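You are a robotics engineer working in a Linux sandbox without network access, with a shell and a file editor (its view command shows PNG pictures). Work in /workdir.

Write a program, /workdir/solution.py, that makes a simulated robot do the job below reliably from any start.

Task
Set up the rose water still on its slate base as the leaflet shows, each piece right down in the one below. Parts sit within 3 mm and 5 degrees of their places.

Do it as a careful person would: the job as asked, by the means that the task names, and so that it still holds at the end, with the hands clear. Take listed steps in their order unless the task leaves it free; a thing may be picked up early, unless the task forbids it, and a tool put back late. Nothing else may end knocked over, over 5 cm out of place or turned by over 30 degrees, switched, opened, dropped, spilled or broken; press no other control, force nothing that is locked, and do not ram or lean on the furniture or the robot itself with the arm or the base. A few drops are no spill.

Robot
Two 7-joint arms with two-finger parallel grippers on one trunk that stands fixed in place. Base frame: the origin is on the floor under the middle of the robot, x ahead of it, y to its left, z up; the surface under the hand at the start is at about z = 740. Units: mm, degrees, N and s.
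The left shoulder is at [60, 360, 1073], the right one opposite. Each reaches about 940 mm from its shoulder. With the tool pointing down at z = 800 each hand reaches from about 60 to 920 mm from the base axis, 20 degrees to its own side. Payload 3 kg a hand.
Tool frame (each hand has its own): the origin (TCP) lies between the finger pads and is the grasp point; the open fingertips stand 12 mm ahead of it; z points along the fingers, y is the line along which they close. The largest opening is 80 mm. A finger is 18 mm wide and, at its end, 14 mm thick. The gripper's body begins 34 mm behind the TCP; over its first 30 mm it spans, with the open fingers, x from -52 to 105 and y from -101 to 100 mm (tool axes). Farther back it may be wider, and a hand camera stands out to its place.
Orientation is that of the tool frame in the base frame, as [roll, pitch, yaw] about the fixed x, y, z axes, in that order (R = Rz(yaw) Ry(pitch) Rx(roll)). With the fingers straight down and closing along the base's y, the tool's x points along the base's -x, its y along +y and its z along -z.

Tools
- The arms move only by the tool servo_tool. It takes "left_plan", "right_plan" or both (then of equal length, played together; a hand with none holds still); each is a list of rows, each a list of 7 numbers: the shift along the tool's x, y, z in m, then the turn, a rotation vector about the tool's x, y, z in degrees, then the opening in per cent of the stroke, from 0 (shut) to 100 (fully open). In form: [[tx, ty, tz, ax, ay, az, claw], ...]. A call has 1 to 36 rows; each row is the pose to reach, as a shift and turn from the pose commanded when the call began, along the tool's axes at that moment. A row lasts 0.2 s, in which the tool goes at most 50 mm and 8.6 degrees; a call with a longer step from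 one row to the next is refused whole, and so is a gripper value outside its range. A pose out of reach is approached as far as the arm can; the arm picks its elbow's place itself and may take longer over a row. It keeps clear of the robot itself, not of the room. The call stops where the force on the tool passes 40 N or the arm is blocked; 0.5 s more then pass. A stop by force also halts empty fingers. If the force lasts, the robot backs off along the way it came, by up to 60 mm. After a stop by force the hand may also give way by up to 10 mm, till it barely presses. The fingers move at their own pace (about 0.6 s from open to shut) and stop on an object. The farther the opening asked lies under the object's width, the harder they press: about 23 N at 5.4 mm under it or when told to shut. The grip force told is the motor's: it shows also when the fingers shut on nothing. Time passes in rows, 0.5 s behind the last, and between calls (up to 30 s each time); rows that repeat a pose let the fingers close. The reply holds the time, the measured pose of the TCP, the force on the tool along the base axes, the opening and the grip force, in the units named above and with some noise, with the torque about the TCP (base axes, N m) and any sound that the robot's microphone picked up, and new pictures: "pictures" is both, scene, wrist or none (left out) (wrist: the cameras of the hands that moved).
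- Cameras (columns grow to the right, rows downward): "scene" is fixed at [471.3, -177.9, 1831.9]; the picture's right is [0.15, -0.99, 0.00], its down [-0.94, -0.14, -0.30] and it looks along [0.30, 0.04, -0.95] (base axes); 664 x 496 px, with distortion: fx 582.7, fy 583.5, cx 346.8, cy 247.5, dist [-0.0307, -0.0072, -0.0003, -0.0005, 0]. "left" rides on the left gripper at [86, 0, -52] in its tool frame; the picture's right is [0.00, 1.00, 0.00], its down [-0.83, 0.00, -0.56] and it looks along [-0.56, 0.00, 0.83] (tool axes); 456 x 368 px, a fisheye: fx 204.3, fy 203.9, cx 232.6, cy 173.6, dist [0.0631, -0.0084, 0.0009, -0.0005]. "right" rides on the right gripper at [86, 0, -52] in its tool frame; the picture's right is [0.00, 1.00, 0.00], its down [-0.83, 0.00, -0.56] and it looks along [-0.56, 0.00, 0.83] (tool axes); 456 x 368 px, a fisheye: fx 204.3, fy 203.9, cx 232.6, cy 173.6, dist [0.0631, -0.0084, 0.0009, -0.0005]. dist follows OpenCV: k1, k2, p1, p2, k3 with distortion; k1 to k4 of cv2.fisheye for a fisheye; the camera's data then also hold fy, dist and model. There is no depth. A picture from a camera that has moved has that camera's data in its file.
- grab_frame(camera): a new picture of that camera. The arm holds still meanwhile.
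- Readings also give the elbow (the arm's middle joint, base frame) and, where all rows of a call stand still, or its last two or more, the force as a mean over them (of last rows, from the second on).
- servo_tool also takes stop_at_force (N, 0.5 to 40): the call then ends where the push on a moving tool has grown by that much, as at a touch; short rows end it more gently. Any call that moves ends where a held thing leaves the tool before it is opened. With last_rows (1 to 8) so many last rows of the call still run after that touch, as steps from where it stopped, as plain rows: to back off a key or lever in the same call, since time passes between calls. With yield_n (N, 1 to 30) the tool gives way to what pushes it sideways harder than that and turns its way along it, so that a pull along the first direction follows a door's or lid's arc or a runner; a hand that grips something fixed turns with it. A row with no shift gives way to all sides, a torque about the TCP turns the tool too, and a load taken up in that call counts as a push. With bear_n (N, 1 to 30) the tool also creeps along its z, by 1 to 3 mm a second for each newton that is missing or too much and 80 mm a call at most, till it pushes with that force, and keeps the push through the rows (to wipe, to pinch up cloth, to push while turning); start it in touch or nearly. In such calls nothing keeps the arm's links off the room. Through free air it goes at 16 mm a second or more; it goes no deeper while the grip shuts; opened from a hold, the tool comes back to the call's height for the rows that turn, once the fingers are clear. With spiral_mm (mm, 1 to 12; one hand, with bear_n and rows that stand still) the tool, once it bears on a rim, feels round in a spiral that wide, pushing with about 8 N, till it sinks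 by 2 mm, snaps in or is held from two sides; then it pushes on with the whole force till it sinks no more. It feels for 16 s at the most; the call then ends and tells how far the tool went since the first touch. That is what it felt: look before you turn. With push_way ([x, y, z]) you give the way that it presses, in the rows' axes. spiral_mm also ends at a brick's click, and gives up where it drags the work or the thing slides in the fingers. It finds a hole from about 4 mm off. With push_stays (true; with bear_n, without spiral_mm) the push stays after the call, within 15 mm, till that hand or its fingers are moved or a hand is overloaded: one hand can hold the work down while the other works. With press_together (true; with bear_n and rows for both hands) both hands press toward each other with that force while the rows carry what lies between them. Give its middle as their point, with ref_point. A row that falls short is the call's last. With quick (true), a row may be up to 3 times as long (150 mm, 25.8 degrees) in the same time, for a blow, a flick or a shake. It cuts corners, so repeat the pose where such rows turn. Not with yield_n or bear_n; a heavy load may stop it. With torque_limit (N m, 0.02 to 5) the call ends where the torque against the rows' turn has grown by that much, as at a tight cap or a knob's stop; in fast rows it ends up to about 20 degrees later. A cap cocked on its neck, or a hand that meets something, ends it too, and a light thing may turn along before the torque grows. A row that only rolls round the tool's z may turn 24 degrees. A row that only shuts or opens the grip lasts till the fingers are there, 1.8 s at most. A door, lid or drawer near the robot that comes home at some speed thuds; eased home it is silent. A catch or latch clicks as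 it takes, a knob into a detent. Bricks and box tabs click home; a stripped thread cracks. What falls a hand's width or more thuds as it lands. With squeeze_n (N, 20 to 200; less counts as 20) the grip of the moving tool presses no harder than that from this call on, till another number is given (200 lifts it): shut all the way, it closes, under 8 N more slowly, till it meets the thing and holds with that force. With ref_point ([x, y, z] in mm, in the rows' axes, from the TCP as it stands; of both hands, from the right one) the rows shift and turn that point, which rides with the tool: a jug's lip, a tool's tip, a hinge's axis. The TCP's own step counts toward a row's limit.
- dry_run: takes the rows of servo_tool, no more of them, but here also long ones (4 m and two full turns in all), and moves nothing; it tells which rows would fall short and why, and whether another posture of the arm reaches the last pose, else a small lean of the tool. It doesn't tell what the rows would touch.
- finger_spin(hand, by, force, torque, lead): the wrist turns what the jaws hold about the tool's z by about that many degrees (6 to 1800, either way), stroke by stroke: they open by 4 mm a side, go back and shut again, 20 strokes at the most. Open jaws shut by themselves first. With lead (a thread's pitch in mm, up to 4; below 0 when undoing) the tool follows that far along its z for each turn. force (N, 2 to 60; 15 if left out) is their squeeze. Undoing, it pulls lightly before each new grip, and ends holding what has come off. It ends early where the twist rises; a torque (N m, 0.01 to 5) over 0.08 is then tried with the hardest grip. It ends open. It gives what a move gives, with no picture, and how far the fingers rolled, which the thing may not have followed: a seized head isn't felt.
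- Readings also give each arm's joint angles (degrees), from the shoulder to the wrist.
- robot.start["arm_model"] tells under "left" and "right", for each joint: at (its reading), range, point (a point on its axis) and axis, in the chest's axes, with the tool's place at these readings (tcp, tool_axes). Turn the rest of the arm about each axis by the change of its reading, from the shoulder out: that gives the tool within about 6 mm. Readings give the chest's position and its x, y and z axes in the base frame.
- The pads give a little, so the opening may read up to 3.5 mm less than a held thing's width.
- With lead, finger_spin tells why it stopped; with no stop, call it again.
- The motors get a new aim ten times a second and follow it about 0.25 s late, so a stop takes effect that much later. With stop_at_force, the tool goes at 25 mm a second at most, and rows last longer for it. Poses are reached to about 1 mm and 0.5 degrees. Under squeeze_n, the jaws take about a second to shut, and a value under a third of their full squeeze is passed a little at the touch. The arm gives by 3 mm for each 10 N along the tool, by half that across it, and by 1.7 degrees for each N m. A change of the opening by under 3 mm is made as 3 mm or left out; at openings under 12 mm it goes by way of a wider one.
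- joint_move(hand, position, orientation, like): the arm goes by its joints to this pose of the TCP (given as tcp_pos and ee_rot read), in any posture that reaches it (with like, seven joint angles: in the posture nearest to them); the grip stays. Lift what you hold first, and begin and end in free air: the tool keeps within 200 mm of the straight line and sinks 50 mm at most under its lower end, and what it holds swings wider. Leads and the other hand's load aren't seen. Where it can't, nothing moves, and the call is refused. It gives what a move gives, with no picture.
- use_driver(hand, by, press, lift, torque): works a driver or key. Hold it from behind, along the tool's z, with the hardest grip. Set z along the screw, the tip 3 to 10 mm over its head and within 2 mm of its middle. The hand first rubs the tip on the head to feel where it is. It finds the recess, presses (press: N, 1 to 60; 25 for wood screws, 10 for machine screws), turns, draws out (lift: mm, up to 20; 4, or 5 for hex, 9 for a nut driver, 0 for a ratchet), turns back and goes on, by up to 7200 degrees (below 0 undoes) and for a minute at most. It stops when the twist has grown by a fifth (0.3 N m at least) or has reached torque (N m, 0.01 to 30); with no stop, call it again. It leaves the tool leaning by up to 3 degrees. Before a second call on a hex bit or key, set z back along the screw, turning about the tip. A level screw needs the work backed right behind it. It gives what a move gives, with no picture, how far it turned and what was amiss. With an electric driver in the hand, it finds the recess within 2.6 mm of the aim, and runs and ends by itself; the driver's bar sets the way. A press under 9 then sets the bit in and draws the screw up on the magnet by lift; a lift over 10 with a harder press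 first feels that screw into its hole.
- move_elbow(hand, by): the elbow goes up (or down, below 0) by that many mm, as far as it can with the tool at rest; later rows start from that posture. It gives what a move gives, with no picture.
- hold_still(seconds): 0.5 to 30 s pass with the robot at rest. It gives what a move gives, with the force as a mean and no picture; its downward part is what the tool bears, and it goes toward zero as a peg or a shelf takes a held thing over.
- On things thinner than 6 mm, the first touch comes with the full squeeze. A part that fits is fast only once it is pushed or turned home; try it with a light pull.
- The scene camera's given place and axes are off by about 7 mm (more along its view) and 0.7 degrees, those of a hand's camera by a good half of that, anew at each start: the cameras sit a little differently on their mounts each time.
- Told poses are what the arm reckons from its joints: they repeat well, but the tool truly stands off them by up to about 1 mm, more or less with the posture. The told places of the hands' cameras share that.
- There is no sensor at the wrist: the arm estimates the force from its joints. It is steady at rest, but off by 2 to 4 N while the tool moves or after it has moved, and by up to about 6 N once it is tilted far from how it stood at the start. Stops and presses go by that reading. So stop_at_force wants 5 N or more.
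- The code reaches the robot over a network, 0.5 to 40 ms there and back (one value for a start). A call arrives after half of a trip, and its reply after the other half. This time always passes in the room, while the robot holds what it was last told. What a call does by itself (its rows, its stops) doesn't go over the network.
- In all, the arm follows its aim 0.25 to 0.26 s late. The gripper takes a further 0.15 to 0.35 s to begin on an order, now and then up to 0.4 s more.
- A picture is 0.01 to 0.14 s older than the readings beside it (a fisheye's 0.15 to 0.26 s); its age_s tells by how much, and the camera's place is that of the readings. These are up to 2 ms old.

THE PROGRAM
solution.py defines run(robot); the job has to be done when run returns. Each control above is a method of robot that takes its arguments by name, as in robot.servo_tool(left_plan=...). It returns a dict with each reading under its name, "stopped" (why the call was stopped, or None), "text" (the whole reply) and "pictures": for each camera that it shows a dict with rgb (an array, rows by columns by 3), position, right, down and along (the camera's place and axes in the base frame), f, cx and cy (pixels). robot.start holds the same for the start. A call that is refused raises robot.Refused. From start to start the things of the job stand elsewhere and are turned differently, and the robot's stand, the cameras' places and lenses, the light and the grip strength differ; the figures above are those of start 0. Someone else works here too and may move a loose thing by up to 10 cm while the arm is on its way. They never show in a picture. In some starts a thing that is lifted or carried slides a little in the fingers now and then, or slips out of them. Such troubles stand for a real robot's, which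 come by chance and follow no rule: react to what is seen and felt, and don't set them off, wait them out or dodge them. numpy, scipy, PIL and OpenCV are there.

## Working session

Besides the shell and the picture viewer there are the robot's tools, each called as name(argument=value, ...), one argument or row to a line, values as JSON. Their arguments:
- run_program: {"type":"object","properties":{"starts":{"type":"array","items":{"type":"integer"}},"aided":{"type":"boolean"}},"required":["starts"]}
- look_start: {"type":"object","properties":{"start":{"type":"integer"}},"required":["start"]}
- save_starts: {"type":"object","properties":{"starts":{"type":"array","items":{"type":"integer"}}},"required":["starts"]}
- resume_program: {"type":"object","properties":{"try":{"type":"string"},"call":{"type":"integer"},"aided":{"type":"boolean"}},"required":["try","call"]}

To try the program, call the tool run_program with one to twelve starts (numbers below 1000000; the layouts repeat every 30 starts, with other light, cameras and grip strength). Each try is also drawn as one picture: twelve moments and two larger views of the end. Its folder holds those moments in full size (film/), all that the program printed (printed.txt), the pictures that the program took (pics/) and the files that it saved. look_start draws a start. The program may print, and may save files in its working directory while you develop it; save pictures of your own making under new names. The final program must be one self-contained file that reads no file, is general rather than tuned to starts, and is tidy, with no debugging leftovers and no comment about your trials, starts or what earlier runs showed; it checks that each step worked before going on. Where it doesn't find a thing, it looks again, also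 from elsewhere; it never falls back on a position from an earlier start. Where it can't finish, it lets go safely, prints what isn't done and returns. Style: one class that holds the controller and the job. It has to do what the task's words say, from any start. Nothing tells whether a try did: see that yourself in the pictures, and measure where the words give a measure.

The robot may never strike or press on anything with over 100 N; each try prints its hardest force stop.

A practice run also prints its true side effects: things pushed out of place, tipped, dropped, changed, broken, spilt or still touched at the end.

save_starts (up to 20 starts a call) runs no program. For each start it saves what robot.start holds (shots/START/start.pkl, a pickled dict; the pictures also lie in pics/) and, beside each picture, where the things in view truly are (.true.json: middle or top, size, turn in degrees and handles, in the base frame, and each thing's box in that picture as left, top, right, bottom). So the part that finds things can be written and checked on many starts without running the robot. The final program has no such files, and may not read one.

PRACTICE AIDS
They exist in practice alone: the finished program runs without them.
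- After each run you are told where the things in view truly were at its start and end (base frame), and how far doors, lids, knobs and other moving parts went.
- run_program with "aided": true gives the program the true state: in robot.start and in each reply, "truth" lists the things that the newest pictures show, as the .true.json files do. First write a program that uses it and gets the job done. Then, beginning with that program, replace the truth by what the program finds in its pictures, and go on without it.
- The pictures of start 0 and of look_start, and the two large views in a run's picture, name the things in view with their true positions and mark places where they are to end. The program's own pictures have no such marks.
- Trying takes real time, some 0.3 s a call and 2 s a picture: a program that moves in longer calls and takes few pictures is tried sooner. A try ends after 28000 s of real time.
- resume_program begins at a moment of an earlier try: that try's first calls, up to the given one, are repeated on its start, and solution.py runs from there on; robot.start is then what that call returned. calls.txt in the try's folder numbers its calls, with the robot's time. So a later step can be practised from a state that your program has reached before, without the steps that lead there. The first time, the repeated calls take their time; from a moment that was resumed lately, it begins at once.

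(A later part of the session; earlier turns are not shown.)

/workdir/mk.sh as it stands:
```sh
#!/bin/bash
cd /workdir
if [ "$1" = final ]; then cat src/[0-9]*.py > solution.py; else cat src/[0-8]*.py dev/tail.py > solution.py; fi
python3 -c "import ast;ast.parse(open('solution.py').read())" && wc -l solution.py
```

```bash
cd /workdir; cat src/2see.py
```

```text
    # ---------------------------------------------------------------- shapes

    @staticmethod
    def build_shape(rims=(), walls=(), solid=(), boxes=(), tube=None, sheet=None, rings=(), marks=()):
        """Turns an entry of SHAPES into edge points, skin points and colour probes."""
        creases, ways, skin, flanks = [np.zeros((0, 3))], [np.zeros((0, 3))], [], [np.zeros((0, 4))]
        for r, z in rims:
            creases.append(circle(r, z, max(20, int(2.5 * r))))
            ways.append(unit(np.cross(UP, creases[-1])))
            skin += [circle(q, z, int(2 * q) + 1) for q in np.arange(r, 0, -3)]
        for wall in walls:
            points, way = along(wall, 2.5)
            flanks.append(np.c_[points, way[:, 1], -way[:, 0]])
            skin += [circle(r, z, int(2 * r) + 1) for r, z in points]
        lines = []
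        for x0, x1, y0, y1, z0, z1 in boxes:
            corners = [(x0, y0), (x1, y0), (x1, y1), (x0, y1), (x0, y0)]
            lines += [[(*c, z) for c in corners] for z in (z0, z1)]
            lines += [[(*c, z0), (*c, z1)] for c in corners[:4]]
            skin.append(box_skin((x0, x1, y0, y1, z0, z1), 3))
        if sheet:
            w, back, high = sheet[0] / 2, *sheet[1:]
            lines.append([(-w, back, high), (-w, 0, 0), (w, 0, 0), (w, back, high)])
            skin += [along([(x, 0, 0), (x, back, high)], 5)[0] for x in np.arange(-w, w + 1, 3)]
        for line in lines:
            points, way = along(line, 5)
            creases.append(points)
            ways.append(way)
        if tube:
            tube = along([(x, 0, z) for x, z in tube], 2)
            skin += [tube[0] + TUBE_RADIUS * s * axis for axis in np.eye(3) for s in (-1, 1)]
        section = np.zeros((4 * 130, 4 * 60), np.uint8)
        for outline in solid:
            cv2.fillPoly(section, [np.int32(np.round(4 * np.array(outline)))], 1)
        section = ndimage.binary_erosion(np.pad(section, ((0, 0), (4, 0)), 'edge'), np.ones((5, 5)))[:, 4:]
        probes = [(colour, weight, circle(r, z, 8)) for colour, weight, r, z in rings]
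        probes += [(colour, weight, np.array([(x, y, z) for x in xs for y in ys], float))
                   for colour, weight, xs, ys, z in marks]
        skin = np.vstack(skin)
        middle = (skin.min(0) + skin.max(0)) / 2
        return Record(creases=np.vstack(creases), ways=np.vstack(ways), flanks=np.vstack(flanks), tube=tube,
                      section=section if solid else None, boxes=np.array(boxes, float), probes=probes,
                      skin=skin, middle=middle, size=np.linalg.norm(skin - middle, axis=1).max(),
                      radius=np.hypot(skin[:, 0], skin[:, 1]).max(), height=skin[:, 2].max(),
                      round=not (len(boxes) or tube or sheet))

    def thing(self, name, p, R=np.eye(3)):
        return Record(name=name, shape=self.shapes[name], p=np.array(p, float), R=R, match=0.0, seen=0)

    def copy(self, thing):
        return self.thing(thing.name, thing.p, thing.R)

    @staticmethod
    def centre(thing):
        return thing.p + thing.R @ thing.shape.middle

    @staticmethod
    def screened(thing, points, eye):
        """Tells for each point whether the thing stands between it and the eye."""
        shape, hidden = thing.shape, np.zeros(len(points), bool)
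        if shape.section is None and not len(shape.boxes):
            return hidden
        start = (points - thing.p) @ thing.R
        way = unit((eye - points) @ thing.R)
        nearest = ((shape.middle - start) * way).sum(1)
        miss = np.linalg.norm(start + way * nearest[:, None] - shape.middle, axis=1)
        near = (miss < shape.size) & (nearest > -shape.size)
        start, way, nearest = start[near], way[near], nearest[near]
        hit = np.zeros(len(start), bool)
        for box in shape.boxes:
            ends = np.stack([box[::2] + .3 - start, box[1::2] - .3 - start]) / (way + 1e-9)
            hit |= np.maximum(ends.min(0).max(1), 0) < ends.max(0).min(1)
        if shape.section is not None:
            t = np.maximum(nearest - shape.size, 1)[:, None] + np.arange(0, 2 * shape.size, 1.0)
            q = start[:, None] + way[:, None] * t[..., None]
            r, z = np.int32(4 * np.hypot(q[..., 0], q[..., 1]) + .5), np.int32(4 * q[..., 2] + .5)
            hit |= shape.section[np.clip(z, 0, 519), np.minimum(r, 239)].any(1)
        hidden[near] = hit
        return hidden

    @staticmethod
    def contour(thing, eye):
        """Points and directions of the edges that the thing would show to the eye if it were clear."""
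        shape = thing.shape
        local = (eye - thing.p) @ thing.R
        points, ways = [shape.creases], [shape.ways]
        r, z, out, up = shape.flanks.T
        cosine = (r - up * (local[2] - z) / out) / max(np.hypot(*local[:2]), 1e-6)
        r, z, out, up, cosine = (v[np.abs(cosine) < 1] for v in (r, z, out, up, cosine))
        for side in (-1, 1):
            a = np.arctan2(local[1], local[0]) + side * np.arccos(cosine)
            points.append(np.c_[r * np.cos(a), r * np.sin(a), z])
            ways.append(unit(np.cross(np.c_[out * np.cos(a), out * np.sin(a), up], points[-1] - local)))
        if shape.tube:
            centres, tangents = shape.tube[0] - local, shape.tube[1]
            across = unit(np.cross(tangents, centres))
            normals = np.vstack([c * across + s * np.cross(unit(centres), across) for c, s, _ in circle(1, 0, 16)])
            rays = np.tile(centres, (16, 1)) + TUBE_RADIUS * normals
            outer = ((centres ** 2).sum(1) - (unit(rays) @ centres.T) ** 2).min(1) > (TUBE_RADIUS - .1) ** 2
            points.append(rays[outer] + local)
            ways.append(unit(np.cross(normals, rays))[outer])
        return np.vstack(points) @ thing.R.T + thing.p, np.vstack(ways) @ thing.R.T

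    # ---------------------------------------------------------------- pictures

    def make_view(self, hand, picture, tool, gap):
        tone = cv2.GaussianBlur(picture['rgb'].astype(np.float32), (0, 0), .7)
        gx, gy = (cv2.Sobel(tone, cv2.CV_32F, *d, scale=1 / 8) for d in ((1, 0), (0, 1)))
        scale = 4 + .06 * cv2.GaussianBlur(tone.mean(2), (0, 0), 2)
        tensor = np.dstack([(gx * gx).sum(2), (gx * gy).sum(2), (gy * gy).sum(2)]) / scale[..., None] ** 2
        u, _, vt = np.linalg.svd(np.array([picture[k] for k in ('right', 'down', 'along')], float).T)
        return Record(hand=hand, picture=picture, tool=tool, gap=gap, tone=tone, scale=scale, tensor=tensor,
                      p=np.array(picture['position'], float), R=u @ vt, mount=self.mount[hand], colours=None)

    @staticmethod
    def camera(view):
        return view.p + view.R @ view.mount[:3], view.R @ spin(view.mount[3:])

    def project(self, view, points):
        eye, axes = self.camera(view)
        q = (points - eye) @ axes
        r = np.hypot(q[..., 0], q[..., 1]) + 1e-9
        angle = np.arctan2(r, q[..., 2])
        picture, square = view.picture, angle * angle
        k = picture['dist']
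        scale = angle * (1 + square * (k[0] + square * (k[1] + square * (k[2] + square * k[3])))) / r
        return np.stack([q[..., 0] * scale * picture['f'] + picture['cx'],
                         q[..., 1] * scale * picture['fy'] + picture['cy']], -1)

    def in_sight(self, view, points, uv):
        """Tells which points lie in the picture and not behind the camera's own hand."""
        rows, columns = view.scale.shape
        u, v = uv[..., 0], uv[..., 1]
        seen = (u > 4) & (u < columns - 5) & (v > 4) & (v < rows - 5)
        seen &= np.hypot(u - view.picture['cx'], v - view.picture['cy']) < 222
        p, R = view.tool
        eye = (self.camera(view)[0] - p) @ R
        ray = (points - p) @ R - eye
        back = np.maximum(-ray[..., 0], 1e-6)
        seen &= ray[..., 2] > .38 * back
        for x in (-11, 11):
            t = (eye[0] - x) / back
            y, z = np.abs(eye[1] + ray[..., 1] * t) - view.gap / 2, eye[2] + ray[..., 2] * t
            seen &= ~((t < 1.15) & (z < 15) & (y > -2.5) & (y < 31 - 13 * ramp(z, -25, 0)))
        return seen

    def edges(self, view, thing, others):
        """The thing's visible edges: their points, places in the picture and normals there."""
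        eye = self.camera(view)[0]
        points, ways = self.contour(thing, eye)
        keep = self.in_sight(view, points, self.project(view, points))
        for screen in [thing] + [o for o in others if o is not thing]:
            keep[keep] = ~self.screened(screen, points[keep], eye)
        points, ways = points[keep], ways[keep]
        uv = self.project(view, points)
        way = unit(self.project(view, points + .2 * ways) - uv)
        return points, uv, np.c_[way[:, 1], -way[:, 0]]

    @staticmethod
    def nearest_edge(view, uv, normal, reach):
        """Offset in pixels to the likeliest edge along each normal, and a weight for it."""
        steps = np.arange(-reach - 1, reach + 1.01, .5)
        line = uv[:, None] + steps[:, None] * normal[:, None]
        side = np.c_[-normal[:, 1], normal[:, 0]][:, None]
        profile = sum(sample(view.tone, line + k * side, cv2.INTER_CUBIC) for k in (-1, 0, 1)) / 3
        slope = np.linalg.norm(profile[:, 2:] - profile[:, :-2], axis=2) / sample(view.scale, uv[:, None])
        a, b, c, steps = slope[:, :-2], slope[:, 1:-1], slope[:, 2:], steps[2:-2]
        merit = np.where((b >= a) & (b > c), b / (b + 1) * np.exp(-.5 * (steps / (.6 * reach)) ** 2), 0)
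        best = np.arange(len(uv)), merit.argmax(1)
        a, b, c, found = a[best], b[best], c[best], merit[best] > 0
        offset = steps[best[1]] + .25 * (a - c) / np.minimum(a - 2 * b + c, -1e-6)
        return offset * found, b * b / (b * b + .6) * found

    # ---------------------------------------------------------------- measuring

    def slide(self, views, thing, others, span, step, axes=np.eye(3)[:2]):
        """Shifts the thing within a span to where its edges lie best on those of the pictures."""
        line = np.arange(-span, span + 1e-6, step)
        shifts = np.stack(np.meshgrid(*[line] * len(axes)), -1).reshape(-1, len(axes)) @ axes
        merit = np.zeros(len(shifts))
        for view in views:
            points, uv, normal = (a[::2] for a in self.edges(view, thing, others))
            if len(points):
                flow = np.stack([self.project(view, points + e) - uv for e in np.eye(3)])
                xx, xy, yy = np.moveaxis(sample(view.tensor, uv + np.tensordot(shifts, flow, 1)), -1, 0)
                across = xx * normal[:, 0] ** 2 + 2 * xy * normal.prod(1) + yy * normal[:, 1] ** 2
                slope = np.sqrt(np.maximum(across - 2 * (xx + yy - across), 0))
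                merit += (slope / (slope + 1)).sum(1)
        merit *= 1 - .1 * (shifts ** 2).sum(1) / span ** 2
        if merit.any():
            thing.p = thing.p + shifts[merit.argmax()]

    def fit(self, views, things, others, slack=STANDING, reaches=(3, 3, 2, 2), frame=None, mount=None,
            mount_slack=MOUNT):
        """Fits poses to the pictures' edges, and with them a camera's mount if one is given.

        The slack counts along the axes of frame and about its origin, else about each thing's own.
        Leaves in thing.match the share of its edges that were found, in thing.seen their number.
        """
        spread = np.r_[np.tile(slack, len(things)), () if mount is None else mount_slack]
        stiffness = 10 / np.maximum(spread, 1e-4) ** 2
        total = np.zeros(len(spread))
        for reach in reaches:
            rows, offsets, weights = [], [], []
            for i, thing in enumerate(things):
                pivot, axes = frame or (thing.p, np.eye(3))
                thing.seen, found = 0, 0.0
                for view in views:
                    points, uv, normal = self.edges(view, thing, others)
                    if len(points) < 4:
                        continue
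                    offset, weight = self.nearest_edge(view, uv, normal, reach)
                    flow = np.stack([((self.project(view, points + .01 * e) - uv) * normal).sum(1) / .01
                                     for e in np.eye(3)], 1)
                    row = np.zeros((len(points), len(spread)))
                    row[:, 6 * i:6 * i + 6] = np.c_[flow @ axes, np.radians(np.cross(points - pivot, flow)) @ axes]
                    if view.mount is mount:
                        eye, lens = self.camera(view)
                        row[:, -6:] = -np.c_[flow @ lens, np.radians(np.cross(points - eye, flow)) @ lens]
                    rows.append(row)
                    offsets.append(offset)
                    weights.append(weight)
                    thing.seen += len(points)
                    found += (weight / (1 + offset ** 4)).sum()
                thing.match = found / max(thing.seen, 20)
            if not rows:
                return
            rows, offsets, weights = np.vstack(rows), np.concatenate(offsets), np.concatenate(weights)
            change = np.zeros(len(spread))
            for _ in range(5):
                w = weights / (1 + ((offsets - rows @ change) / (.3 * reach)) ** 2)
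                change = np.linalg.solve(rows.T @ (rows * w[:, None]) + np.diag(stiffness),
                                         rows.T @ (w * offsets) - stiffness * total)
            total += change
            for i, thing in enumerate(things):
                pivot, axes = frame or (thing.p, np.eye(3))
                rotation = spin(axes @ change[6 * i + 3:6 * i + 6])
                thing.p = pivot + rotation @ (thing.p - pivot) + axes @ change[6 * i:6 * i + 3]
                thing.R = rotation @ thing.R
            if mount is not None:
                mount += change[-6:]

    def settle(self, views, thing, others, span):
        """Measures a thing that rests at a known height, from a rough place."""
        self.slide(views, thing, others, span, span / 12)
        slack = TURNED if not thing.shape.round else STANDING if is_upright(thing) else LYING
        self.fit(views, [thing], others, slack, (4, 3, 2, 2))

    def best_pose(self, views, trials, others, span, axes=np.eye(3)[:2], slack=LOOSE):
        """Measures a thing that may be anyhow, from several guesses."""
        for trial in trials:
            self.slide(views, trial, others, span, min(2, span / 6), axes)
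            self.fit(views, [trial], others, slack, (5, 4, 3, 2, 2))
        return max(trials, key=lambda t: t.match)

    def trace_pipe(self, views, guess, span, frame=None, ground=None):
        """Lays the pipe's centre line along the copper streak in the pictures, within a span about a guess.

        The span counts as a fit's slack does. With a height map as its ground, the pipe has to rest on that;
        without one, it stays at the guess unless the pictures speak against it.
        """
        (pivot, axes), depths = frame or (self.centre(guess), np.eye(3)), []
        line = guess.p + guess.shape.tube[0][1::2] @ guess.R.T - pivot
        for view in views:
            copper = np.uint8(ndimage.binary_fill_holes(self.colour_maps(view)['copper'] > .5))
            inside, outside = (cv2.distanceTransform(mask, cv2.DIST_L2, 5) for mask in (copper, 1 - copper))
            depths.append(np.dstack([inside - outside, ndimage.maximum_filter(inside, 11)]) / view.picture['f'])

        def misfit(changes):
            points = pivot + (axes @ changes[:3]).T[:, None] + line @ spin(-(axes @ changes[3:]).T)
            total = .0005 * np.abs(changes).sum(0)
            if ground is not None:
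                lift = points[..., 2] - TUBE_RADIUS - ground[self.map_cells(points)]
                total = .5 * ramp(lift, 0, -4).mean(1) + .05 * ramp(lift.mean(1), 0, 8)
            for view, depth in zip(views, depths):
                uv = self.project(view, points)
                inset, girth = np.moveaxis(sample(depth, uv), -1, 0) * np.linalg.norm(points - view.p, axis=-1)
                miss = np.maximum(1 - 4 / np.maximum(4 + TUBE_RADIUS - inset, 4), .55 * ramp(girth - TUBE_RADIUS, 2, 4))
                total += np.where(self.in_sight(view, points, uv), miss, .55).mean(1) / len(views)
            return total

        best = differential_evolution(misfit, [(-s, s) for s in span], x0=np.zeros(6), maxiter=80, popsize=20, tol=0,
                                      recombination=.9, seed=0, polish=False, updating='deferred', vectorized=True)
        swing = spin(axes @ best.x[3:])
        pipe = self.thing('pipe', pivot + axes @ best.x[:3] + swing @ (guess.p - pivot), swing @ guess.R)
        pipe.match = .8 - best.fun
        return pipe

    def trace_held_pipe(self, views):
        """The held pipe as the pictures show it; it can slide through the fingers and roll in them."""
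        pipe, (p, R) = self.copy(self.held.part), self.pose(self.held.hand)
        points, ways = (values @ pipe.R.T for values in pipe.shape.tube)
        k = np.linalg.norm(points + pipe.p - p, axis=1).argmin()
        pipe.p += R[:, 1] * ((p - pipe.p - points[k]) @ R[:, 1])
        aside = unit(np.cross(ways[k], R[:, 1]))
        frame = pipe.p + points[k], np.c_[ways[k], np.cross(aside, ways[k]), aside]
        return self.trace_pipe(views, pipe, (15, 1.5, 10, 25, 25, 6), frame)

    def pipe_pose(self, views, guess, others):
        """Measures the pipe in its own plane, widely around the guess."""
        middle, trials = self.centre(guess), []
        for tilt in (0, 6, -6, 12, -12, 20, -20):
            R = guess.R @ turn('y', tilt)
            trials.append(self.thing('pipe', middle - R @ guess.shape.middle, R))
        return self.best_pose(views, trials, others, 36, guess.R.T[::2])

    def best_views(self, views, thing, count=3):
        """The nearest views that have the thing in sight."""
        points = thing.shape.skin[::40] @ thing.R.T + thing.p
        sight = [self.in_sight(v, points, self.project(v, points)).mean() for v in views]
        cost = [np.linalg.norm(v.p - self.centre(thing)) / (s + .01) for v, s in zip(views, sight)]
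        return [views[i] for i in np.argsort(cost)[:count] if sight[i] > .3]

    # ---------------------------------------------------------------- finding

    def colour_maps(self, view):
        """How well each pixel suits each colour class, with the table's wood as the reference."""
        if view.colours is None:
            log = np.log(view.tone + 6)
            traits = np.dstack([log[..., 0] - log[..., 1], log[..., 1] - log[..., 2], log.mean(2)])
            x, y = np.meshgrid(np.arange(540, 900, 10.), np.arange(-560, 700, 10.))
            table = np.c_[x.ravel(), y.ravel(), np.full(x.size, TABLE)]
            uv = self.project(view, table)
            wood = sample(traits, uv[self.in_sight(view, table, uv)][None])[0]
            wood = wood[wood[:, 2] > np.percentile(wood[:, 2], 35)]
            warm, yellow, light = np.moveaxis(traits - np.median(wood, 0), -1, 0)
            grey = ramp(warm + yellow + .2 * np.minimum(light, 0), -.07, -.2) * ramp(warm, .2, .1)
            view.colours = dict(
                copper=ramp(warm, .15, .3), red=ramp(warm - yellow, .5, 1.0), grey=grey,
                brass=ramp(yellow - warm, .08, .25) * ramp(yellow, .05, .2),
                white=grey * ramp(light, -.5, -.1), slate=grey * ramp(light, -.2, -.45),
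                dark=ramp(light, -.9, -1.4) * ramp(warm, .3, .15), shade=ramp(light, -.4, -1.0))
        return view.colours

    def colour_layers(self, views):
        """A function that gives a colour's mean over the views on the grid at a height."""
        layers = {}
        cells = np.stack(np.meshgrid(*map(np.arange, GRID_SIZE), indexing='ij'), -1) * GRID_STEP + GRID_ORIGIN

        def layer(colour, z):
            level = int(round((z - TABLE) / 8))
            if level not in layers:
                points = np.dstack([cells, np.full(GRID_SIZE, TABLE + 8 * level)])
                sums, total = {}, .05
                for view in views:
                    uv = self.project(view, points)
                    near = ramp(np.linalg.norm(points - view.p, axis=-1), 700, 350)
                    weight = np.float32(self.in_sight(view, points, uv) * near)
                    total = total + weight
                    for name, image in self.colour_maps(view).items():
                        sums[name] = sums.get(name, 0) + weight * sample(image, uv)
                layers[level] = {name: np.pad(value / total, 60) for name, value in sums.items()}
            return layers[level][colour]
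        return layer

    def candidates(self, layer, name, stances, count, probes=None):
        """The likeliest poses of a thing by colour. A stance is a height and an orientation."""
        probes = probes or self.shapes[name].probes
        best, choice = np.zeros(GRID_SIZE, np.float32), np.zeros(GRID_SIZE, int)
        for k, (z, R) in enumerate(stances):
            merit = np.zeros_like(best)
            for colour, weight, points in probes:
                for x, y, height in points @ R.T:
                    i, j = 60 + int(round(x / GRID_STEP)), 60 + int(round(y / GRID_STEP))
                    merit += weight / len(points) * layer(colour, z + height)[i:i + GRID_SIZE[0], j:j + GRID_SIZE[1]]
            choice[merit > best] = k
            best = np.maximum(best, merit)
        best /= sum(weight for _, weight, _ in probes if weight > 0)
        peaks = np.argwhere((best == ndimage.maximum_filter(best, 15)) & (best > .1))
        things = []
        for i, j in sorted(peaks, key=lambda cell: -best[tuple(cell)])[:count]:
            z, R = stances[choice[i, j]]
            things.append(self.thing(name, (*(GRID_ORIGIN + GRID_STEP * np.array([i, j])), z), R))
            things[-1].colour = best[i, j]
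        return things

    def find_table_end(self, layer):
        """The y at which the table's wood gives way to the wall on the right."""
        grey = layer('grey', TABLE)[60 + 15:60 + 85, 60:60 + GRID_SIZE[1]].mean(0)
        y = GRID_ORIGIN[1] + GRID_STEP * np.arange(GRID_SIZE[1])
        return max(y[(grey > .6) & (y < -480)], default=y[0])

    def stances(self, name):
        """Heights and orientations in which a thing may stand on the table."""
        if name == 'leaflet':
            return [(TABLE, turn('z', a)) for a in range(-130, -50, 3)]
        if name in ('slate', 'pipe'):
            return [(TABLE + PIPE_IN_REST * (name == 'pipe'), turn('z', a)) for a in range(0, 360, 5)]
        return [(TABLE + z, np.eye(3)) for z in ((0, COOLER_IN_BLOCK) if name == 'coil cooler' else (0,))]

    def is_free(self, thing, others):
        """Tells whether a thing can stand there, given the others."""
        middle = self.centre(thing)
        if middle[0] < TABLE_FRONT or middle[1] < self.table_end + 20:
            return False
        if thing.name in PARTS and (middle[0] > 1010 or middle[1] > 620):
            return False
        for other in others:
            x, y, _ = (middle - other.p) @ other.R
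            if other.name == 'leaflet':
                taken = abs(x) < 225 and y > -10
            elif len(other.shape.boxes):
                x0, x1, y0, y1 = other.shape.boxes[0, :4] + (-10, 10, -10, 10)
                taken = x0 < x < x1 and y0 < y < y1 and thing.p[2] < TABLE + 5
            else:
                taken = (other.shape.round and (other.name not in RINGS or thing.p[2] < TABLE + 5)
                         and np.linalg.norm(middle - self.centre(other)) < other.shape.radius + 25)
            if taken:
                return False
        return True

    def trust(self, thing, views):
        """A factor under 1 for a find that one view alone shows, or that a closer look did not bear out."""
        misses = sum(miss.name == thing.name and np.linalg.norm(self.centre(miss) - self.centre(thing)) < 30
                     for miss in self.misses)
        return .85 ** misses * (1 if len(views) > 1 else .6)

    def search(self, views, layer, name, others, stances=None, keep=1):
        """The best few places of a thing, by colour and then by outline."""
        found = [c for c in self.candidates(layer, name, stances or self.stances(name), 60)
                 if self.is_free(c, others)][:5]
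        for i, thing in enumerate(found):
            near, trials = self.best_views(views, thing), [thing]
            if name == 'cooler block':
                trials = [self.thing(name, thing.p, turn('z', a)) for a in range(0, 90, 15)]
            elif name == 'coil cooler' and not stances:
                trials = [self.thing(name, (*thing.p[:2], z), R) for z, R in self.stances(name)]
            for trial in trials:
                self.settle(near, trial, others, 9)
            found[i] = max(trials, key=lambda t: t.match)
            found[i].colour = thing.colour
            found[i].match *= self.trust(found[i], near)
        return sorted(found, key=lambda t: -t.match * t.colour)[:keep]

    def laid(self, name, middle, R, heights=None):
        """The part so turned, with its middle over a point, let down on the table or on a height map."""
        part = self.thing(name, np.r_[middle[:2], 0] - R @ self.shapes[name].middle, R)
        points = part.shape.skin @ R.T + part.p
        part.p[2] += ((TABLE if heights is None else heights[self.map_cells(points)]) - points[:, 2]).max()
        return part

    def brass_end_up(self, views, cooler):
        """Turns the cooler's pose end for end if its brass spout shows at the foot; the outline cannot tell."""
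        ends, lead = cooler.p + np.outer((3, cooler.shape.height - 3), cooler.R[:, 2]), 0
        for view in views:
            eye, uv, colours = self.camera(view)[0], self.project(view, ends), self.colour_maps(view)
            seen = self.in_sight(view, ends, uv) & ~self.screened(cooler, ends + 13 * unit(eye - ends), eye)
            lead += (sample(colours['brass'] - colours['copper'], uv[None])[0] * seen) @ (-1, 1)
        self.note('brass %.2f' % lead)
        if lead < 0:
            cooler.p, cooler.R = cooler.p + cooler.shape.height * cooler.R[:, 2], cooler.R @ turn('x', 180)

    def rough_places(self, guesses, others, about, count=3):
        """The first few guesses that lie apart from each other, in free places, and near the given place if any."""
        chosen = []
        for guess in guesses:
            middle = self.centre(guess)
            if (middle[0] < 930 and self.is_free(guess, others)
                    and (about is None or np.linalg.norm((middle - about)[:2]) < 130)
                    and all(np.linalg.norm(middle - self.centre(other)) > 50 for other in chosen)):
                chosen.append(guess)
        return chosen[:count]

    def search_fallen(self, views, layer, name, others, about=None):
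        """Likely poses of a part that may have fallen anyhow, on the whole table or about a place."""
        if name == 'pipe':
            return self.search_fallen_pipe(views, layer, others, about)
        ways = [np.eye(3)] + [turn('z', yaw) @ turn('y', tilt) for tilt in TILTS[name].resting
                              for yaw in np.arange(0, 360, 12 / np.sin(np.radians(tilt)))]
        stances = [(self.laid(name, UP, R).p[2] + lift, R) for R in ways[::2] for lift in (0, 16)]
        heights = self.height_map([t for t in others if t.name in ('slate', 'cooler block', 'tea light', *RINGS)])
        found = []
        for guess in self.rough_places(self.candidates(layer, name, stances, 60), others, about):
            near = self.best_views(views, guess)
            trials = [self.laid(name, self.centre(guess), R, heights) for R in ways]
            for trial in trials:
                self.slide(near, trial, others, 20, 2.5)
                self.fit(near, [trial], others, LYING, (5, 3))
            found.append(self.best_pose(near, sorted(trials, key=lambda t: -t.match)[:8], others, 6))
            found[-1].match *= self.trust(found[-1], near)
            if name == 'coil cooler' and has_fallen(found[-1]):
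                self.brass_end_up(near, found[-1])
            if found[-1].match > SURE_MATCH + .08:
                break
        return found

    def search_fallen_pipe(self, views, layer, others, about):
        """Likely poses of the pipe, lying flat, propped up or back in its rest."""
        points, ways = (values[3::8] for values in self.shapes['pipe'].tube)
        beside = 13 * np.cross(ways, (0, 1, 0))
        probes = [('copper', 1, points), ('copper', -.5, points + beside), ('copper', -.5, points - beside)]
        turns = [turn('z', yaw) @ turn('x', tilt) for yaw in range(0, 360, 10) for tilt in range(-120, 121, 30)]
        stances = [(self.laid('pipe', UP, R).p[2] + lift, R) for R in turns for lift in (0, 12, 26)]
        guesses = self.rough_places(self.candidates(layer, 'pipe', stances, 60, probes), [], about, 8)
        guesses += [self.thing('pipe', t.p + PIPE_IN_REST * UP, t.R) for t in others if t.name == 'pipe rest']
        ground, found = self.height_map([self.things['slate']]), []
        for guess in guesses:
            near = self.best_views(views, guess)
            for _ in range(2 if near else 0):
                guess = self.trace_pipe(near, guess, (30,) * 6, ground=ground)
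                guess.match *= self.trust(guess, near)
                found.append(guess)
        return found
```

```bash
cd /workdir; ls runs | tail -12; cat dev/mkdrop.sh; cat dev/tail.py; cat dev/st.py; tail -30 runs/026_start8/log.txt | cut -c1-220
```

```text
025_start3
025_start5
025_start7
025_start9
026_start0
026_start1
026_start10
026_start2
026_start4
026_start6
026_start7
026_start8
#!/bin/bash
# mkdrop.sh "{probabilities}" seed
cd /workdir; ./mk.sh; python3 -c "
import sys; open('solution.py','a').write(open('dev/drop.py').read()%(sys.argv[1],int(sys.argv[2])))" "$1" "$2"
import pickle as _pk, time as _tm
_TN={'tea light':'tea light','stove sleeve':'stove sleeve','boiler':'copper boiler','petal column':'petal column','onion head':'onion head','bottle':'rose water bottle','coil cooler':'coil cooler','pipe':'swan neck pipe'}
class _Rec:
    def __init__(s,robot):
        s._r=robot; s.start=robot.start; s.Refused=robot.Refused; s.f=open('rec.pkl','wb'); s.log=open('log.txt','w'); _pk.dump(dict(robot.start),s.f); s.n=0; s.pics=0
    def __getattr__(s,name):
        def call(**kw):
            r=getattr(s._r,name)(**kw); s.n+=1; s.pics+=name=='grab_frame'
            _pk.dump((name,kw,dict(r)),s.f); s.f.flush()
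            if r.get('stopped') and 'as much as was asked' not in r['stopped']: print('   call',s.n,str(r['stopped'])[:150],file=s.log,flush=True)
            return r
        return call
class _Dbg(StillBuilder):
    def note(s,tag,a=None,b=None):
        if a is None: print('%3d/%2d %4.0fs !! %s'%(s.robot.n,s.robot.pics,s.reading['time_s'],tag),file=s.robot.log,flush=True); return
        if tag=='plan' and not hasattr(s,'_w'): s._w=1; _pk.dump(({k:(t.name,t.p,t.R) for k,t in s.things.items()},s.table_end),open('world.pkl','wb'))
        r=s.robot; f=lambda v:'['+' '.join('%.1f'%x for x in v)+']'
        if tag=='plan':
            R=b.take[1]; line='%s %s lean %.0f cost %.1f yaw %.0f->%.0f %s'%(f(a.p),b.hand,np.degrees(np.arccos(min(1,-R[2,2])))*(1 if R[2,0]<0 else -1),b.cost,s.posture(b.hand,*b.take).yaw,s.posture(b.hand,*b.put).yaw,f(b.target.p) if b.target else '')
        elif b is None: line='%s m%.2f axis %s'%(f(a.p),a.match,f(a.R[:,2]*57.3))
        else:
            d=Rotation.from_matrix(a.R@b.R.T).as_rotvec(degrees=True) if not a.shape.round else np.degrees(np.cross(b.R[:,2],a.R[:,2]))
            line='d%s r%s m%.2f n%d'%(f(a.p-b.p),f(d),a.match,getattr(a,'seen',0))
            if tag in('placed','grip'): line+=' at'+f(a.p)
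            if tag=='grip': line+=' gap %.1f %.1f F %.0f %.0f'%(s.gap('left'),s.gap('right'),s.reading['left_gripper_force'],s.reading['right_gripper_force'])
            if tag.startswith('press') and not s.reading['stopped']: line+=' NOSTOP'
        print('%3d/%2d %4.0fs %-6s %-6s %s'%(r.n,r.pics,s.reading['time_s'],a.name[:6],tag,line),file=r.log,flush=True)
def run(robot):
    t=_tm.process_time(); r=_Rec(robot); b=_Dbg(r)
    try: b.run()
    finally: print('cpu %.0f'%(_tm.process_time()-t),{h:m.round(2).tolist() for h,m in b.mount.items()},file=r.log,flush=True)
from rep import *
import os
def st(run,n):
    """state of a dev run at a call (cached), on the current code"""
    d='/workdir/runs/'+run; f='/tmp/st_%s_%d.pkl'%(run,n)
    if not os.path.exists(f):
        code=open(d+'/solution.py').read(); ns={}; cwd=os.getcwd(); os.chdir('/tmp'); exec(code,ns)
        r=Rep(d,n); r.pics=0; r.log=open('/dev/null','w'); b=ns['_Dbg'](r); ns['print']=lambda *a,**k:None
        try: b.run()
        except Stop: pass
        os.chdir(cwd)
        pickle.dump(dict(mount={h:m.tolist() for h,m in b.mount.items()},table_end=float(b.table_end),seated=list(b.seated),opening=b.opening,shoulder={h:m.tolist() for h,m in b.shoulder.items()},
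          things={k:(t.name,t.p.tolist(),t.R.tolist()) for k,t in b.things.items()},pressed=b.pressed_home,shifted=b.slate_shifted),open(f,'wb'))
    S=pickle.load(open(f,'rb')); s=new(); s.mount={h:np.array(m) for h,m in S['mount'].items()}; s.shoulder={h:np.array(m) for h,m in S['shoulder'].items()}
    s.table_end=S['table_end']; s.seated=set(S['seated']); s.pressed_home=S['pressed']; s.things={k:s.thing(a,p,np.array(R)) for k,(a,p,R) in S['things'].items()}
    s.rec=load(d); s.note=lambda *a:None
    return s
def views(s,a,b): return [rview(s,n) for n in range(a,b+1) if s.rec[n][0]=='grab_frame']
def top(s,f='/tmp/a.png',extra=None):
    h=s.height_map(s.things.values()); im=cv2.applyColorMap(np.uint8(np.clip(h-740,0,255)),cv2.COLORMAP_TURBO); im[h<=740]=255
    if extra is not None: im[s.map_cells(extra)]=0
    cv2.imwrite(f,im[::-1,::-1])
588/222 1123s onion  there  d[0.3 -0.1 0.0] r[-0.0 -0.0 0.0] m0.54 n422
588/222 1123s coil c there  d[0.8 -0.3 0.0] r[0.0 -0.0 0.0] m0.62 n799
588/222 1123s rose   there  d[2.9 1.0 0.0] r[-0.0 -0.0 -0.0] m0.41 n120
588/222 1123s glass  there  d[-1.0 -2.8 -0.0] r[-0.0 -0.0 0.0] m0.64 n745
588/222 1123s cooler there  d[0.7 -1.0 -0.0] r[-0.0 -0.0 0.2] m0.74 n340
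588/222 1123s rose   found  [644.6 606.3 740.0] m0.46 axis [0.0 -0.0 57.3]
595/225 1140s pipe   close  [738.2 -199.2 754.2] m0.40 axis [-4.8 25.5 51.1]
595/225 1140s pipe   close  [749.7 -223.1 750.4] m0.40 axis [-9.8 15.3 54.4]
595/225 1140s pipe   close  [737.8 -199.7 750.5] m0.39 axis [-3.5 22.9 52.4]
604/228 1157s pipe   close  [737.8 -199.7 750.5] m0.39 axis [-3.5 22.9 52.4]
604/228 1157s pipe   close  [965.7 591.0 790.2] m0.21 axis [-29.4 -43.3 23.3]
604/228 1157s pipe   close  [966.5 590.9 791.0] m0.21 axis [-30.1 -43.2 22.7]
604/228 1157s !! not found: pipe
625/236 1185s slate  there  d[-0.2 -2.5 0.0] r[0.0 0.0 0.5] m0.69 n517
625/236 1185s onion  there  d[0.4 -1.8 -0.0] r[-0.0 0.0 0.0] m0.48 n317
625/236 1185s coil c there  d[1.3 1.6 0.0] r[-0.0 -0.0 0.0] m0.56 n690
625/236 1185s rose   there  d[-1.5 -4.2 -0.0] r[0.0 0.0 -0.0] m0.34 n72
625/236 1185s glass  there  d[-0.6 -3.4 -0.0] r[-0.0 -0.0 -0.0] m0.62 n679
625/236 1185s cooler there  d[0.2 0.0 -0.0] r[0.0 -0.0 0.2] m0.71 n352
632/239 1201s pipe   close  [737.5 -198.5 752.2] m0.40 axis [-3.8 23.9 51.9]
632/239 1201s pipe   close  [748.8 -222.3 746.2] m0.40 axis [-8.7 14.3 54.8]
632/239 1201s pipe   close  [736.2 -199.5 749.8] m0.39 axis [-2.0 22.7 52.6]
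642/242 1219s pipe   close  [606.7 598.5 789.1] m0.22 axis [26.4 -11.4 49.6]
642/242 1219s pipe   close  [613.5 466.5 836.8] m0.13 axis [27.5 -8.5 -49.5]
642/242 1219s pipe   close  [634.2 453.0 844.7] m0.14 axis [17.8 2.4 -54.4]
649/245 1233s pipe   close  [638.3 440.0 775.6] m0.21 axis [-9.2 41.2 38.8]
649/245 1233s pipe   close  [697.6 451.5 821.5] m0.12 axis [-39.1 32.2 -26.8]
649/245 1233s pipe   close  [689.0 493.9 846.7] m0.14 axis [-33.2 3.6 -46.6]
649/245 1233s !! not found: pipe
cpu 304 {'left': [-1.78, -2.56, 1.02, -0.42, 0.19, 0.1], 'right': [3.11, -0.84, -10.23, -0.39, 0.02, -0.13]}
```

```bash
cd /workdir; grep -n -i "pipe" runs/026_start6/log.txt | cut -c1-240 | head -70; cat dev/ed.py; cat dev/sm.py
```

```text
7: 33/14   49s pipe   found  [757.2 -364.7 752.0] m0.69 axis [0.0 -0.0 57.3]
69:169/63  296s pipe   plan   [757.2 -364.7 752.0] right lean 0 cost 0.0 yaw 92->87 
70:171/64  299s pipe   hover  d[-0.5 2.3 0.0] r[0.0 0.0 -0.8] m0.74 n220
71:173/65  303s pipe   low    d[0.1 -0.9 0.0] r[-0.0 0.0 -0.6] m0.68 n116
72:175/66  304s pipe   grip   d[-0.1 -0.0 0.0] r[-0.0 0.0 -0.0] m0.60 n89 at[756.6 -362.4 752.0] gap 31.3 7.6 F 0 34
73:177/66  310s !! test drop of the pipe at [ 656. -241.  847.]
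74:181/67  317s !! truth swan neck pipe [623.0, -261.0, 762.0] tilt 68
82:205/77  353s pipe   close  [564.8 -329.9 810.0] m0.30 axis [29.2 41.5 -26.7]
83:205/77  353s pipe   close  [773.7 -343.3 783.6] m0.21 axis [15.7 -20.9 51.0]
84:205/77  353s pipe   close  [781.0 -370.8 778.0] m0.21 axis [41.4 3.8 39.4]
85:205/77  353s pipe   fallen [655.7 -294.1 742.0] m0.71 axis [-36.0 38.3 22.7]
86:205/77  353s pipe   plan   [655.7 -294.1 742.0] right lean -20 cost 29.9 yaw -40->31 [642.7 184.7 743.8]
87:207/78  366s pipe   hover  d[-0.4 -0.1 0.0] r[0.0 -0.0 -0.8] m0.82 n233
88:210/78  376s !! the hand met something on its way down to the pipe
96:236/89  418s pipe   close  [649.2 -243.1 717.9] m0.58 axis [-33.7 -11.0 45.0]
97:236/89  418s pipe   close  [776.6 -343.0 783.2] m0.21 axis [12.3 -22.1 51.4]
98:236/89  418s pipe   close  [782.0 -341.5 796.5] m0.21 axis [38.5 8.7 41.5]
99:236/89  418s pipe   fallen [649.2 -243.1 717.9] m0.58 axis [-33.7 -11.0 45.0]
100:236/89  418s pipe   plan   [649.2 -243.1 717.9] right lean -36 cost 31.7 yaw 7->31 [642.7 184.7 743.8]
101:238/90  431s pipe   hover  d[0.1 -0.6 0.0] r[-0.0 0.0 -0.6] m0.75 n194
102:241/90  442s !! the hand met something on its way down to the pipe
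110:267/101  484s pipe   close  [601.6 -195.0 846.5] m0.11 axis [-4.8 9.0 -56.4]
111:267/101  484s pipe   close  [769.5 -356.6 784.4] m0.21 axis [20.5 -14.8 51.4]
112:267/101  484s pipe   close  [824.2 -397.7 809.3] m0.21 axis [-8.3 13.1 55.2]
113:267/101  484s pipe   fallen [645.9 -291.0 732.4] m0.72 axis [-39.0 29.2 30.1]
114:267/101  484s pipe   plan   [645.9 -291.0 732.4] right lean 21 cost 29.9 yaw 151->211 [642.7 184.7 743.8]
115:270/102  502s pipe   hover  d[1.5 -1.1 0.0] r[0.0 0.0 0.9] m0.68 n234
116:273/102  513s !! the hand met something on its way down to the pipe
124:301/113  558s pipe   close  [583.4 -384.5 788.9] m0.18 axis [-8.2 48.6 29.2]
125:301/113  558s pipe   close  [786.8 -376.7 778.8] m0.20 axis [-1.8 -20.6 53.4]
126:301/113  558s pipe   close  [796.4 -386.8 773.5] m0.20 axis [15.2 -11.5 54.0]
127:301/113  558s pipe   fallen [643.8 -293.0 728.7] m0.70 axis [-38.8 26.7 32.6]
128:301/113  558s pipe   plan   [643.8 -293.0 728.7] right lean -23 cost 37.7 yaw -26->31 [642.7 184.7 743.8]
129:303/114  573s pipe   hover  d[1.2 0.1 0.0] r[0.0 -0.0 -0.1] m0.87 n233
130:306/114  583s !! the hand met something on its way down to the pipe
138:331/125  623s pipe   close  [593.5 -181.7 830.2] m0.32 axis [2.8 -27.4 -50.2]
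139:331/125  623s pipe   close  [774.0 -346.2 780.0] m0.21 axis [14.8 -21.2 51.2]
140:331/125  623s pipe   close  [779.3 -371.3 776.5] m0.21 axis [43.3 3.9 37.3]
141:331/125  623s pipe   fallen [644.1 -291.5 726.7] m0.73 axis [-38.9 23.9 34.6]
142:331/125  623s pipe   plan   [644.1 -291.5 726.7] right lean 23 cost 38.7 yaw 156->211 [642.7 184.7 743.8]
143:334/126  644s pipe   hover  d[0.3 -0.8 -0.0] r[-0.0 -0.0 0.3] m0.73 n234
144:337/126  655s !! the hand met something on its way down to the pipe
152:364/137  699s pipe   close  [628.0 -187.6 845.1] m0.26 axis [-29.5 -35.0 -34.4]
153:364/137  699s pipe   close  [759.3 -369.4 782.9] m0.20 axis [14.0 -24.8 49.7]
154:364/137  699s pipe   close  [761.1 -369.3 781.4] m0.20 axis [13.1 -24.1 50.3]
155:364/137  699s pipe   fallen [643.0 -291.7 728.4] m0.69 axis [-38.7 25.7 33.5]
156:364/137  699s pipe   plan   [643.0 -291.7 728.4] right lean -23 cost 45.7 yaw -25->31 [642.7 184.7 743.8]
157:366/138  715s pipe   hover  d[1.3 0.2 0.0] r[0.0 -0.0 -0.1] m0.85 n232
158:369/138  725s !! the hand met something on its way down to the pipe
166:394/149  767s pipe   close  [590.6 -174.2 816.2] m0.33 axis [2.8 -36.2 -44.3]
167:394/149  767s pipe   close  [776.9 -361.5 783.0] m0.21 axis [11.6 -16.8 53.6]
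168:394/149  767s pipe   close  [783.8 -373.4 772.2] m0.21 axis [38.2 -10.3 41.5]
169:394/149  767s pipe   fallen [648.1 -291.3 732.0] m0.70 axis [-43.9 23.9 28.0]
170:394/149  767s pipe   plan   [648.1 -291.3 732.0] right lean -32 cost 45.3 yaw -24->-30 [642.7 135.3 743.8]
171:396/150  784s pipe   hover  d[0.4 -0.4 -0.0] r[-0.0 0.0 -0.3] m0.87 n232
172:399/150  796s !! the hand met something on its way down to the pipe
180:425/161  839s pipe   close  [648.2 -290.6 732.5] m0.69 axis [-44.3 23.1 28.0]
181:425/161  839s pipe   close  [768.0 -356.8 777.8] m0.21 axis [22.2 -19.9 49.0]
182:425/161  839s pipe   close  [830.1 -370.0 769.3] m0.21 axis [-15.3 -22.3 50.5]
183:425/161  839s pipe   fallen [648.2 -290.6 732.5] m0.69 axis [-44.3 23.1 28.0]
184:425/161  839s pipe   plan   [648.2 -290.6 732.5] right lean 16 cost 45.4 yaw 158->211 [642.7 184.7 743.8]
185:429/162  860s pipe   hover  d[-3.3 -2.1 -0.0] r[-0.0 -0.0 -1.6] m0.79 n235
186:432/162  870s !! the hand met something on its way down to the pipe
194:458/173  914s pipe   close  [567.3 -120.8 743.9] m0.10 axis [4.9 -57.1 -0.0]
195:458/173  914s pipe   close  [808.8 -349.1 790.2] m0.21 axis [-25.2 -28.8 42.6]
196:458/173  914s pipe   close  [857.6 -408.7 817.2] m0.23 axis [-49.6 11.0 26.5]
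197:458/173  914s pipe   fallen [653.0 -286.7 743.8] m0.70 axis [-53.6 20.2 -0.0]
198:458/173  914s pipe   plan   [653.0 -286.7 743.8] right lean -0 cost 23.9 yaw 94->85 [642.7 135.3 743.8]
199:462/174  935s pipe   hover  d[-1.0 -0.2 -0.0] r[-0.0 -0.0 -0.2] m0.79 n235
200:465/174  944s !! the hand met something on its way down to the pipe
def sub(f,a,b):
    f='/workdir/'+f; s=open(f).read(); assert s.count(a)==1,(f,a,s.count(a)); open(f,'w').write(s.replace(a,b))
def cut(f,a,b,new):
    """replace from marker a up to (not including) marker b"""
    f='/workdir/'+f; s=open(f).read(); assert s.count(a)==1,(f,a,s.count(a)); i=s.index(a); j=s.index(b,i+1) if b else len(s); open(f,'w').write(s[:i]+new+s[j:])
H,I,S,P,M,J=['src/%s.py'%n for n in ('0head','1init','2see','3plan','4move','5job')]
# brief summary of run logs: sm.py prefix [starts]
import sys,glob,re,numpy as np
for d in sorted(glob.glob('/workdir/runs/%s_start*'%sys.argv[1]),key=lambda d:int(d.split('start')[1])):
    st=d.split('start')[1]
    if len(sys.argv)>2 and st not in sys.argv[2:]: continue
    print('==',st)
    for l in open(d+'/log.txt'):
        l=l.rstrip(); m=re.match(r' *\d+/ *\d+ +\d+s (.{6}) (\w+) +d\[(.*?)\] r\[(.*?)\] m(\S+)',l)
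        show='fallen' in l or ' close ' in l or '!!' in l and 'watch' not in l or 'call' in l
        if m:
            tag=m[2]; D=np.array(m[3].split(),float); R=np.array(m[4].split(),float); q=float(m[5])
            show=(q<.42 and 'stove' not in m[1] and tag not in('there','press','press2','grip')) or q<.3 and tag not in('there','press')
            if tag=='load': show|=np.linalg.norm(D)>2.5 or np.linalg.norm(R)>2
            if tag=='press': show|=abs(D[2])>1.8 or 'NOSTOP' in l
            if tag in('press2','atseat'): show=True
            if tag in('hover','grip','seat','placed','shift'): show|=np.linalg.norm(D)>3.5 or np.linalg.norm(R)>3
        m=re.search(r'plan .* cost (\S+) yaw \S+ (.*)',l)
        if m: show=float(m[1])>6 or bool(m[2].strip())
        if show: print(l[:150])
```

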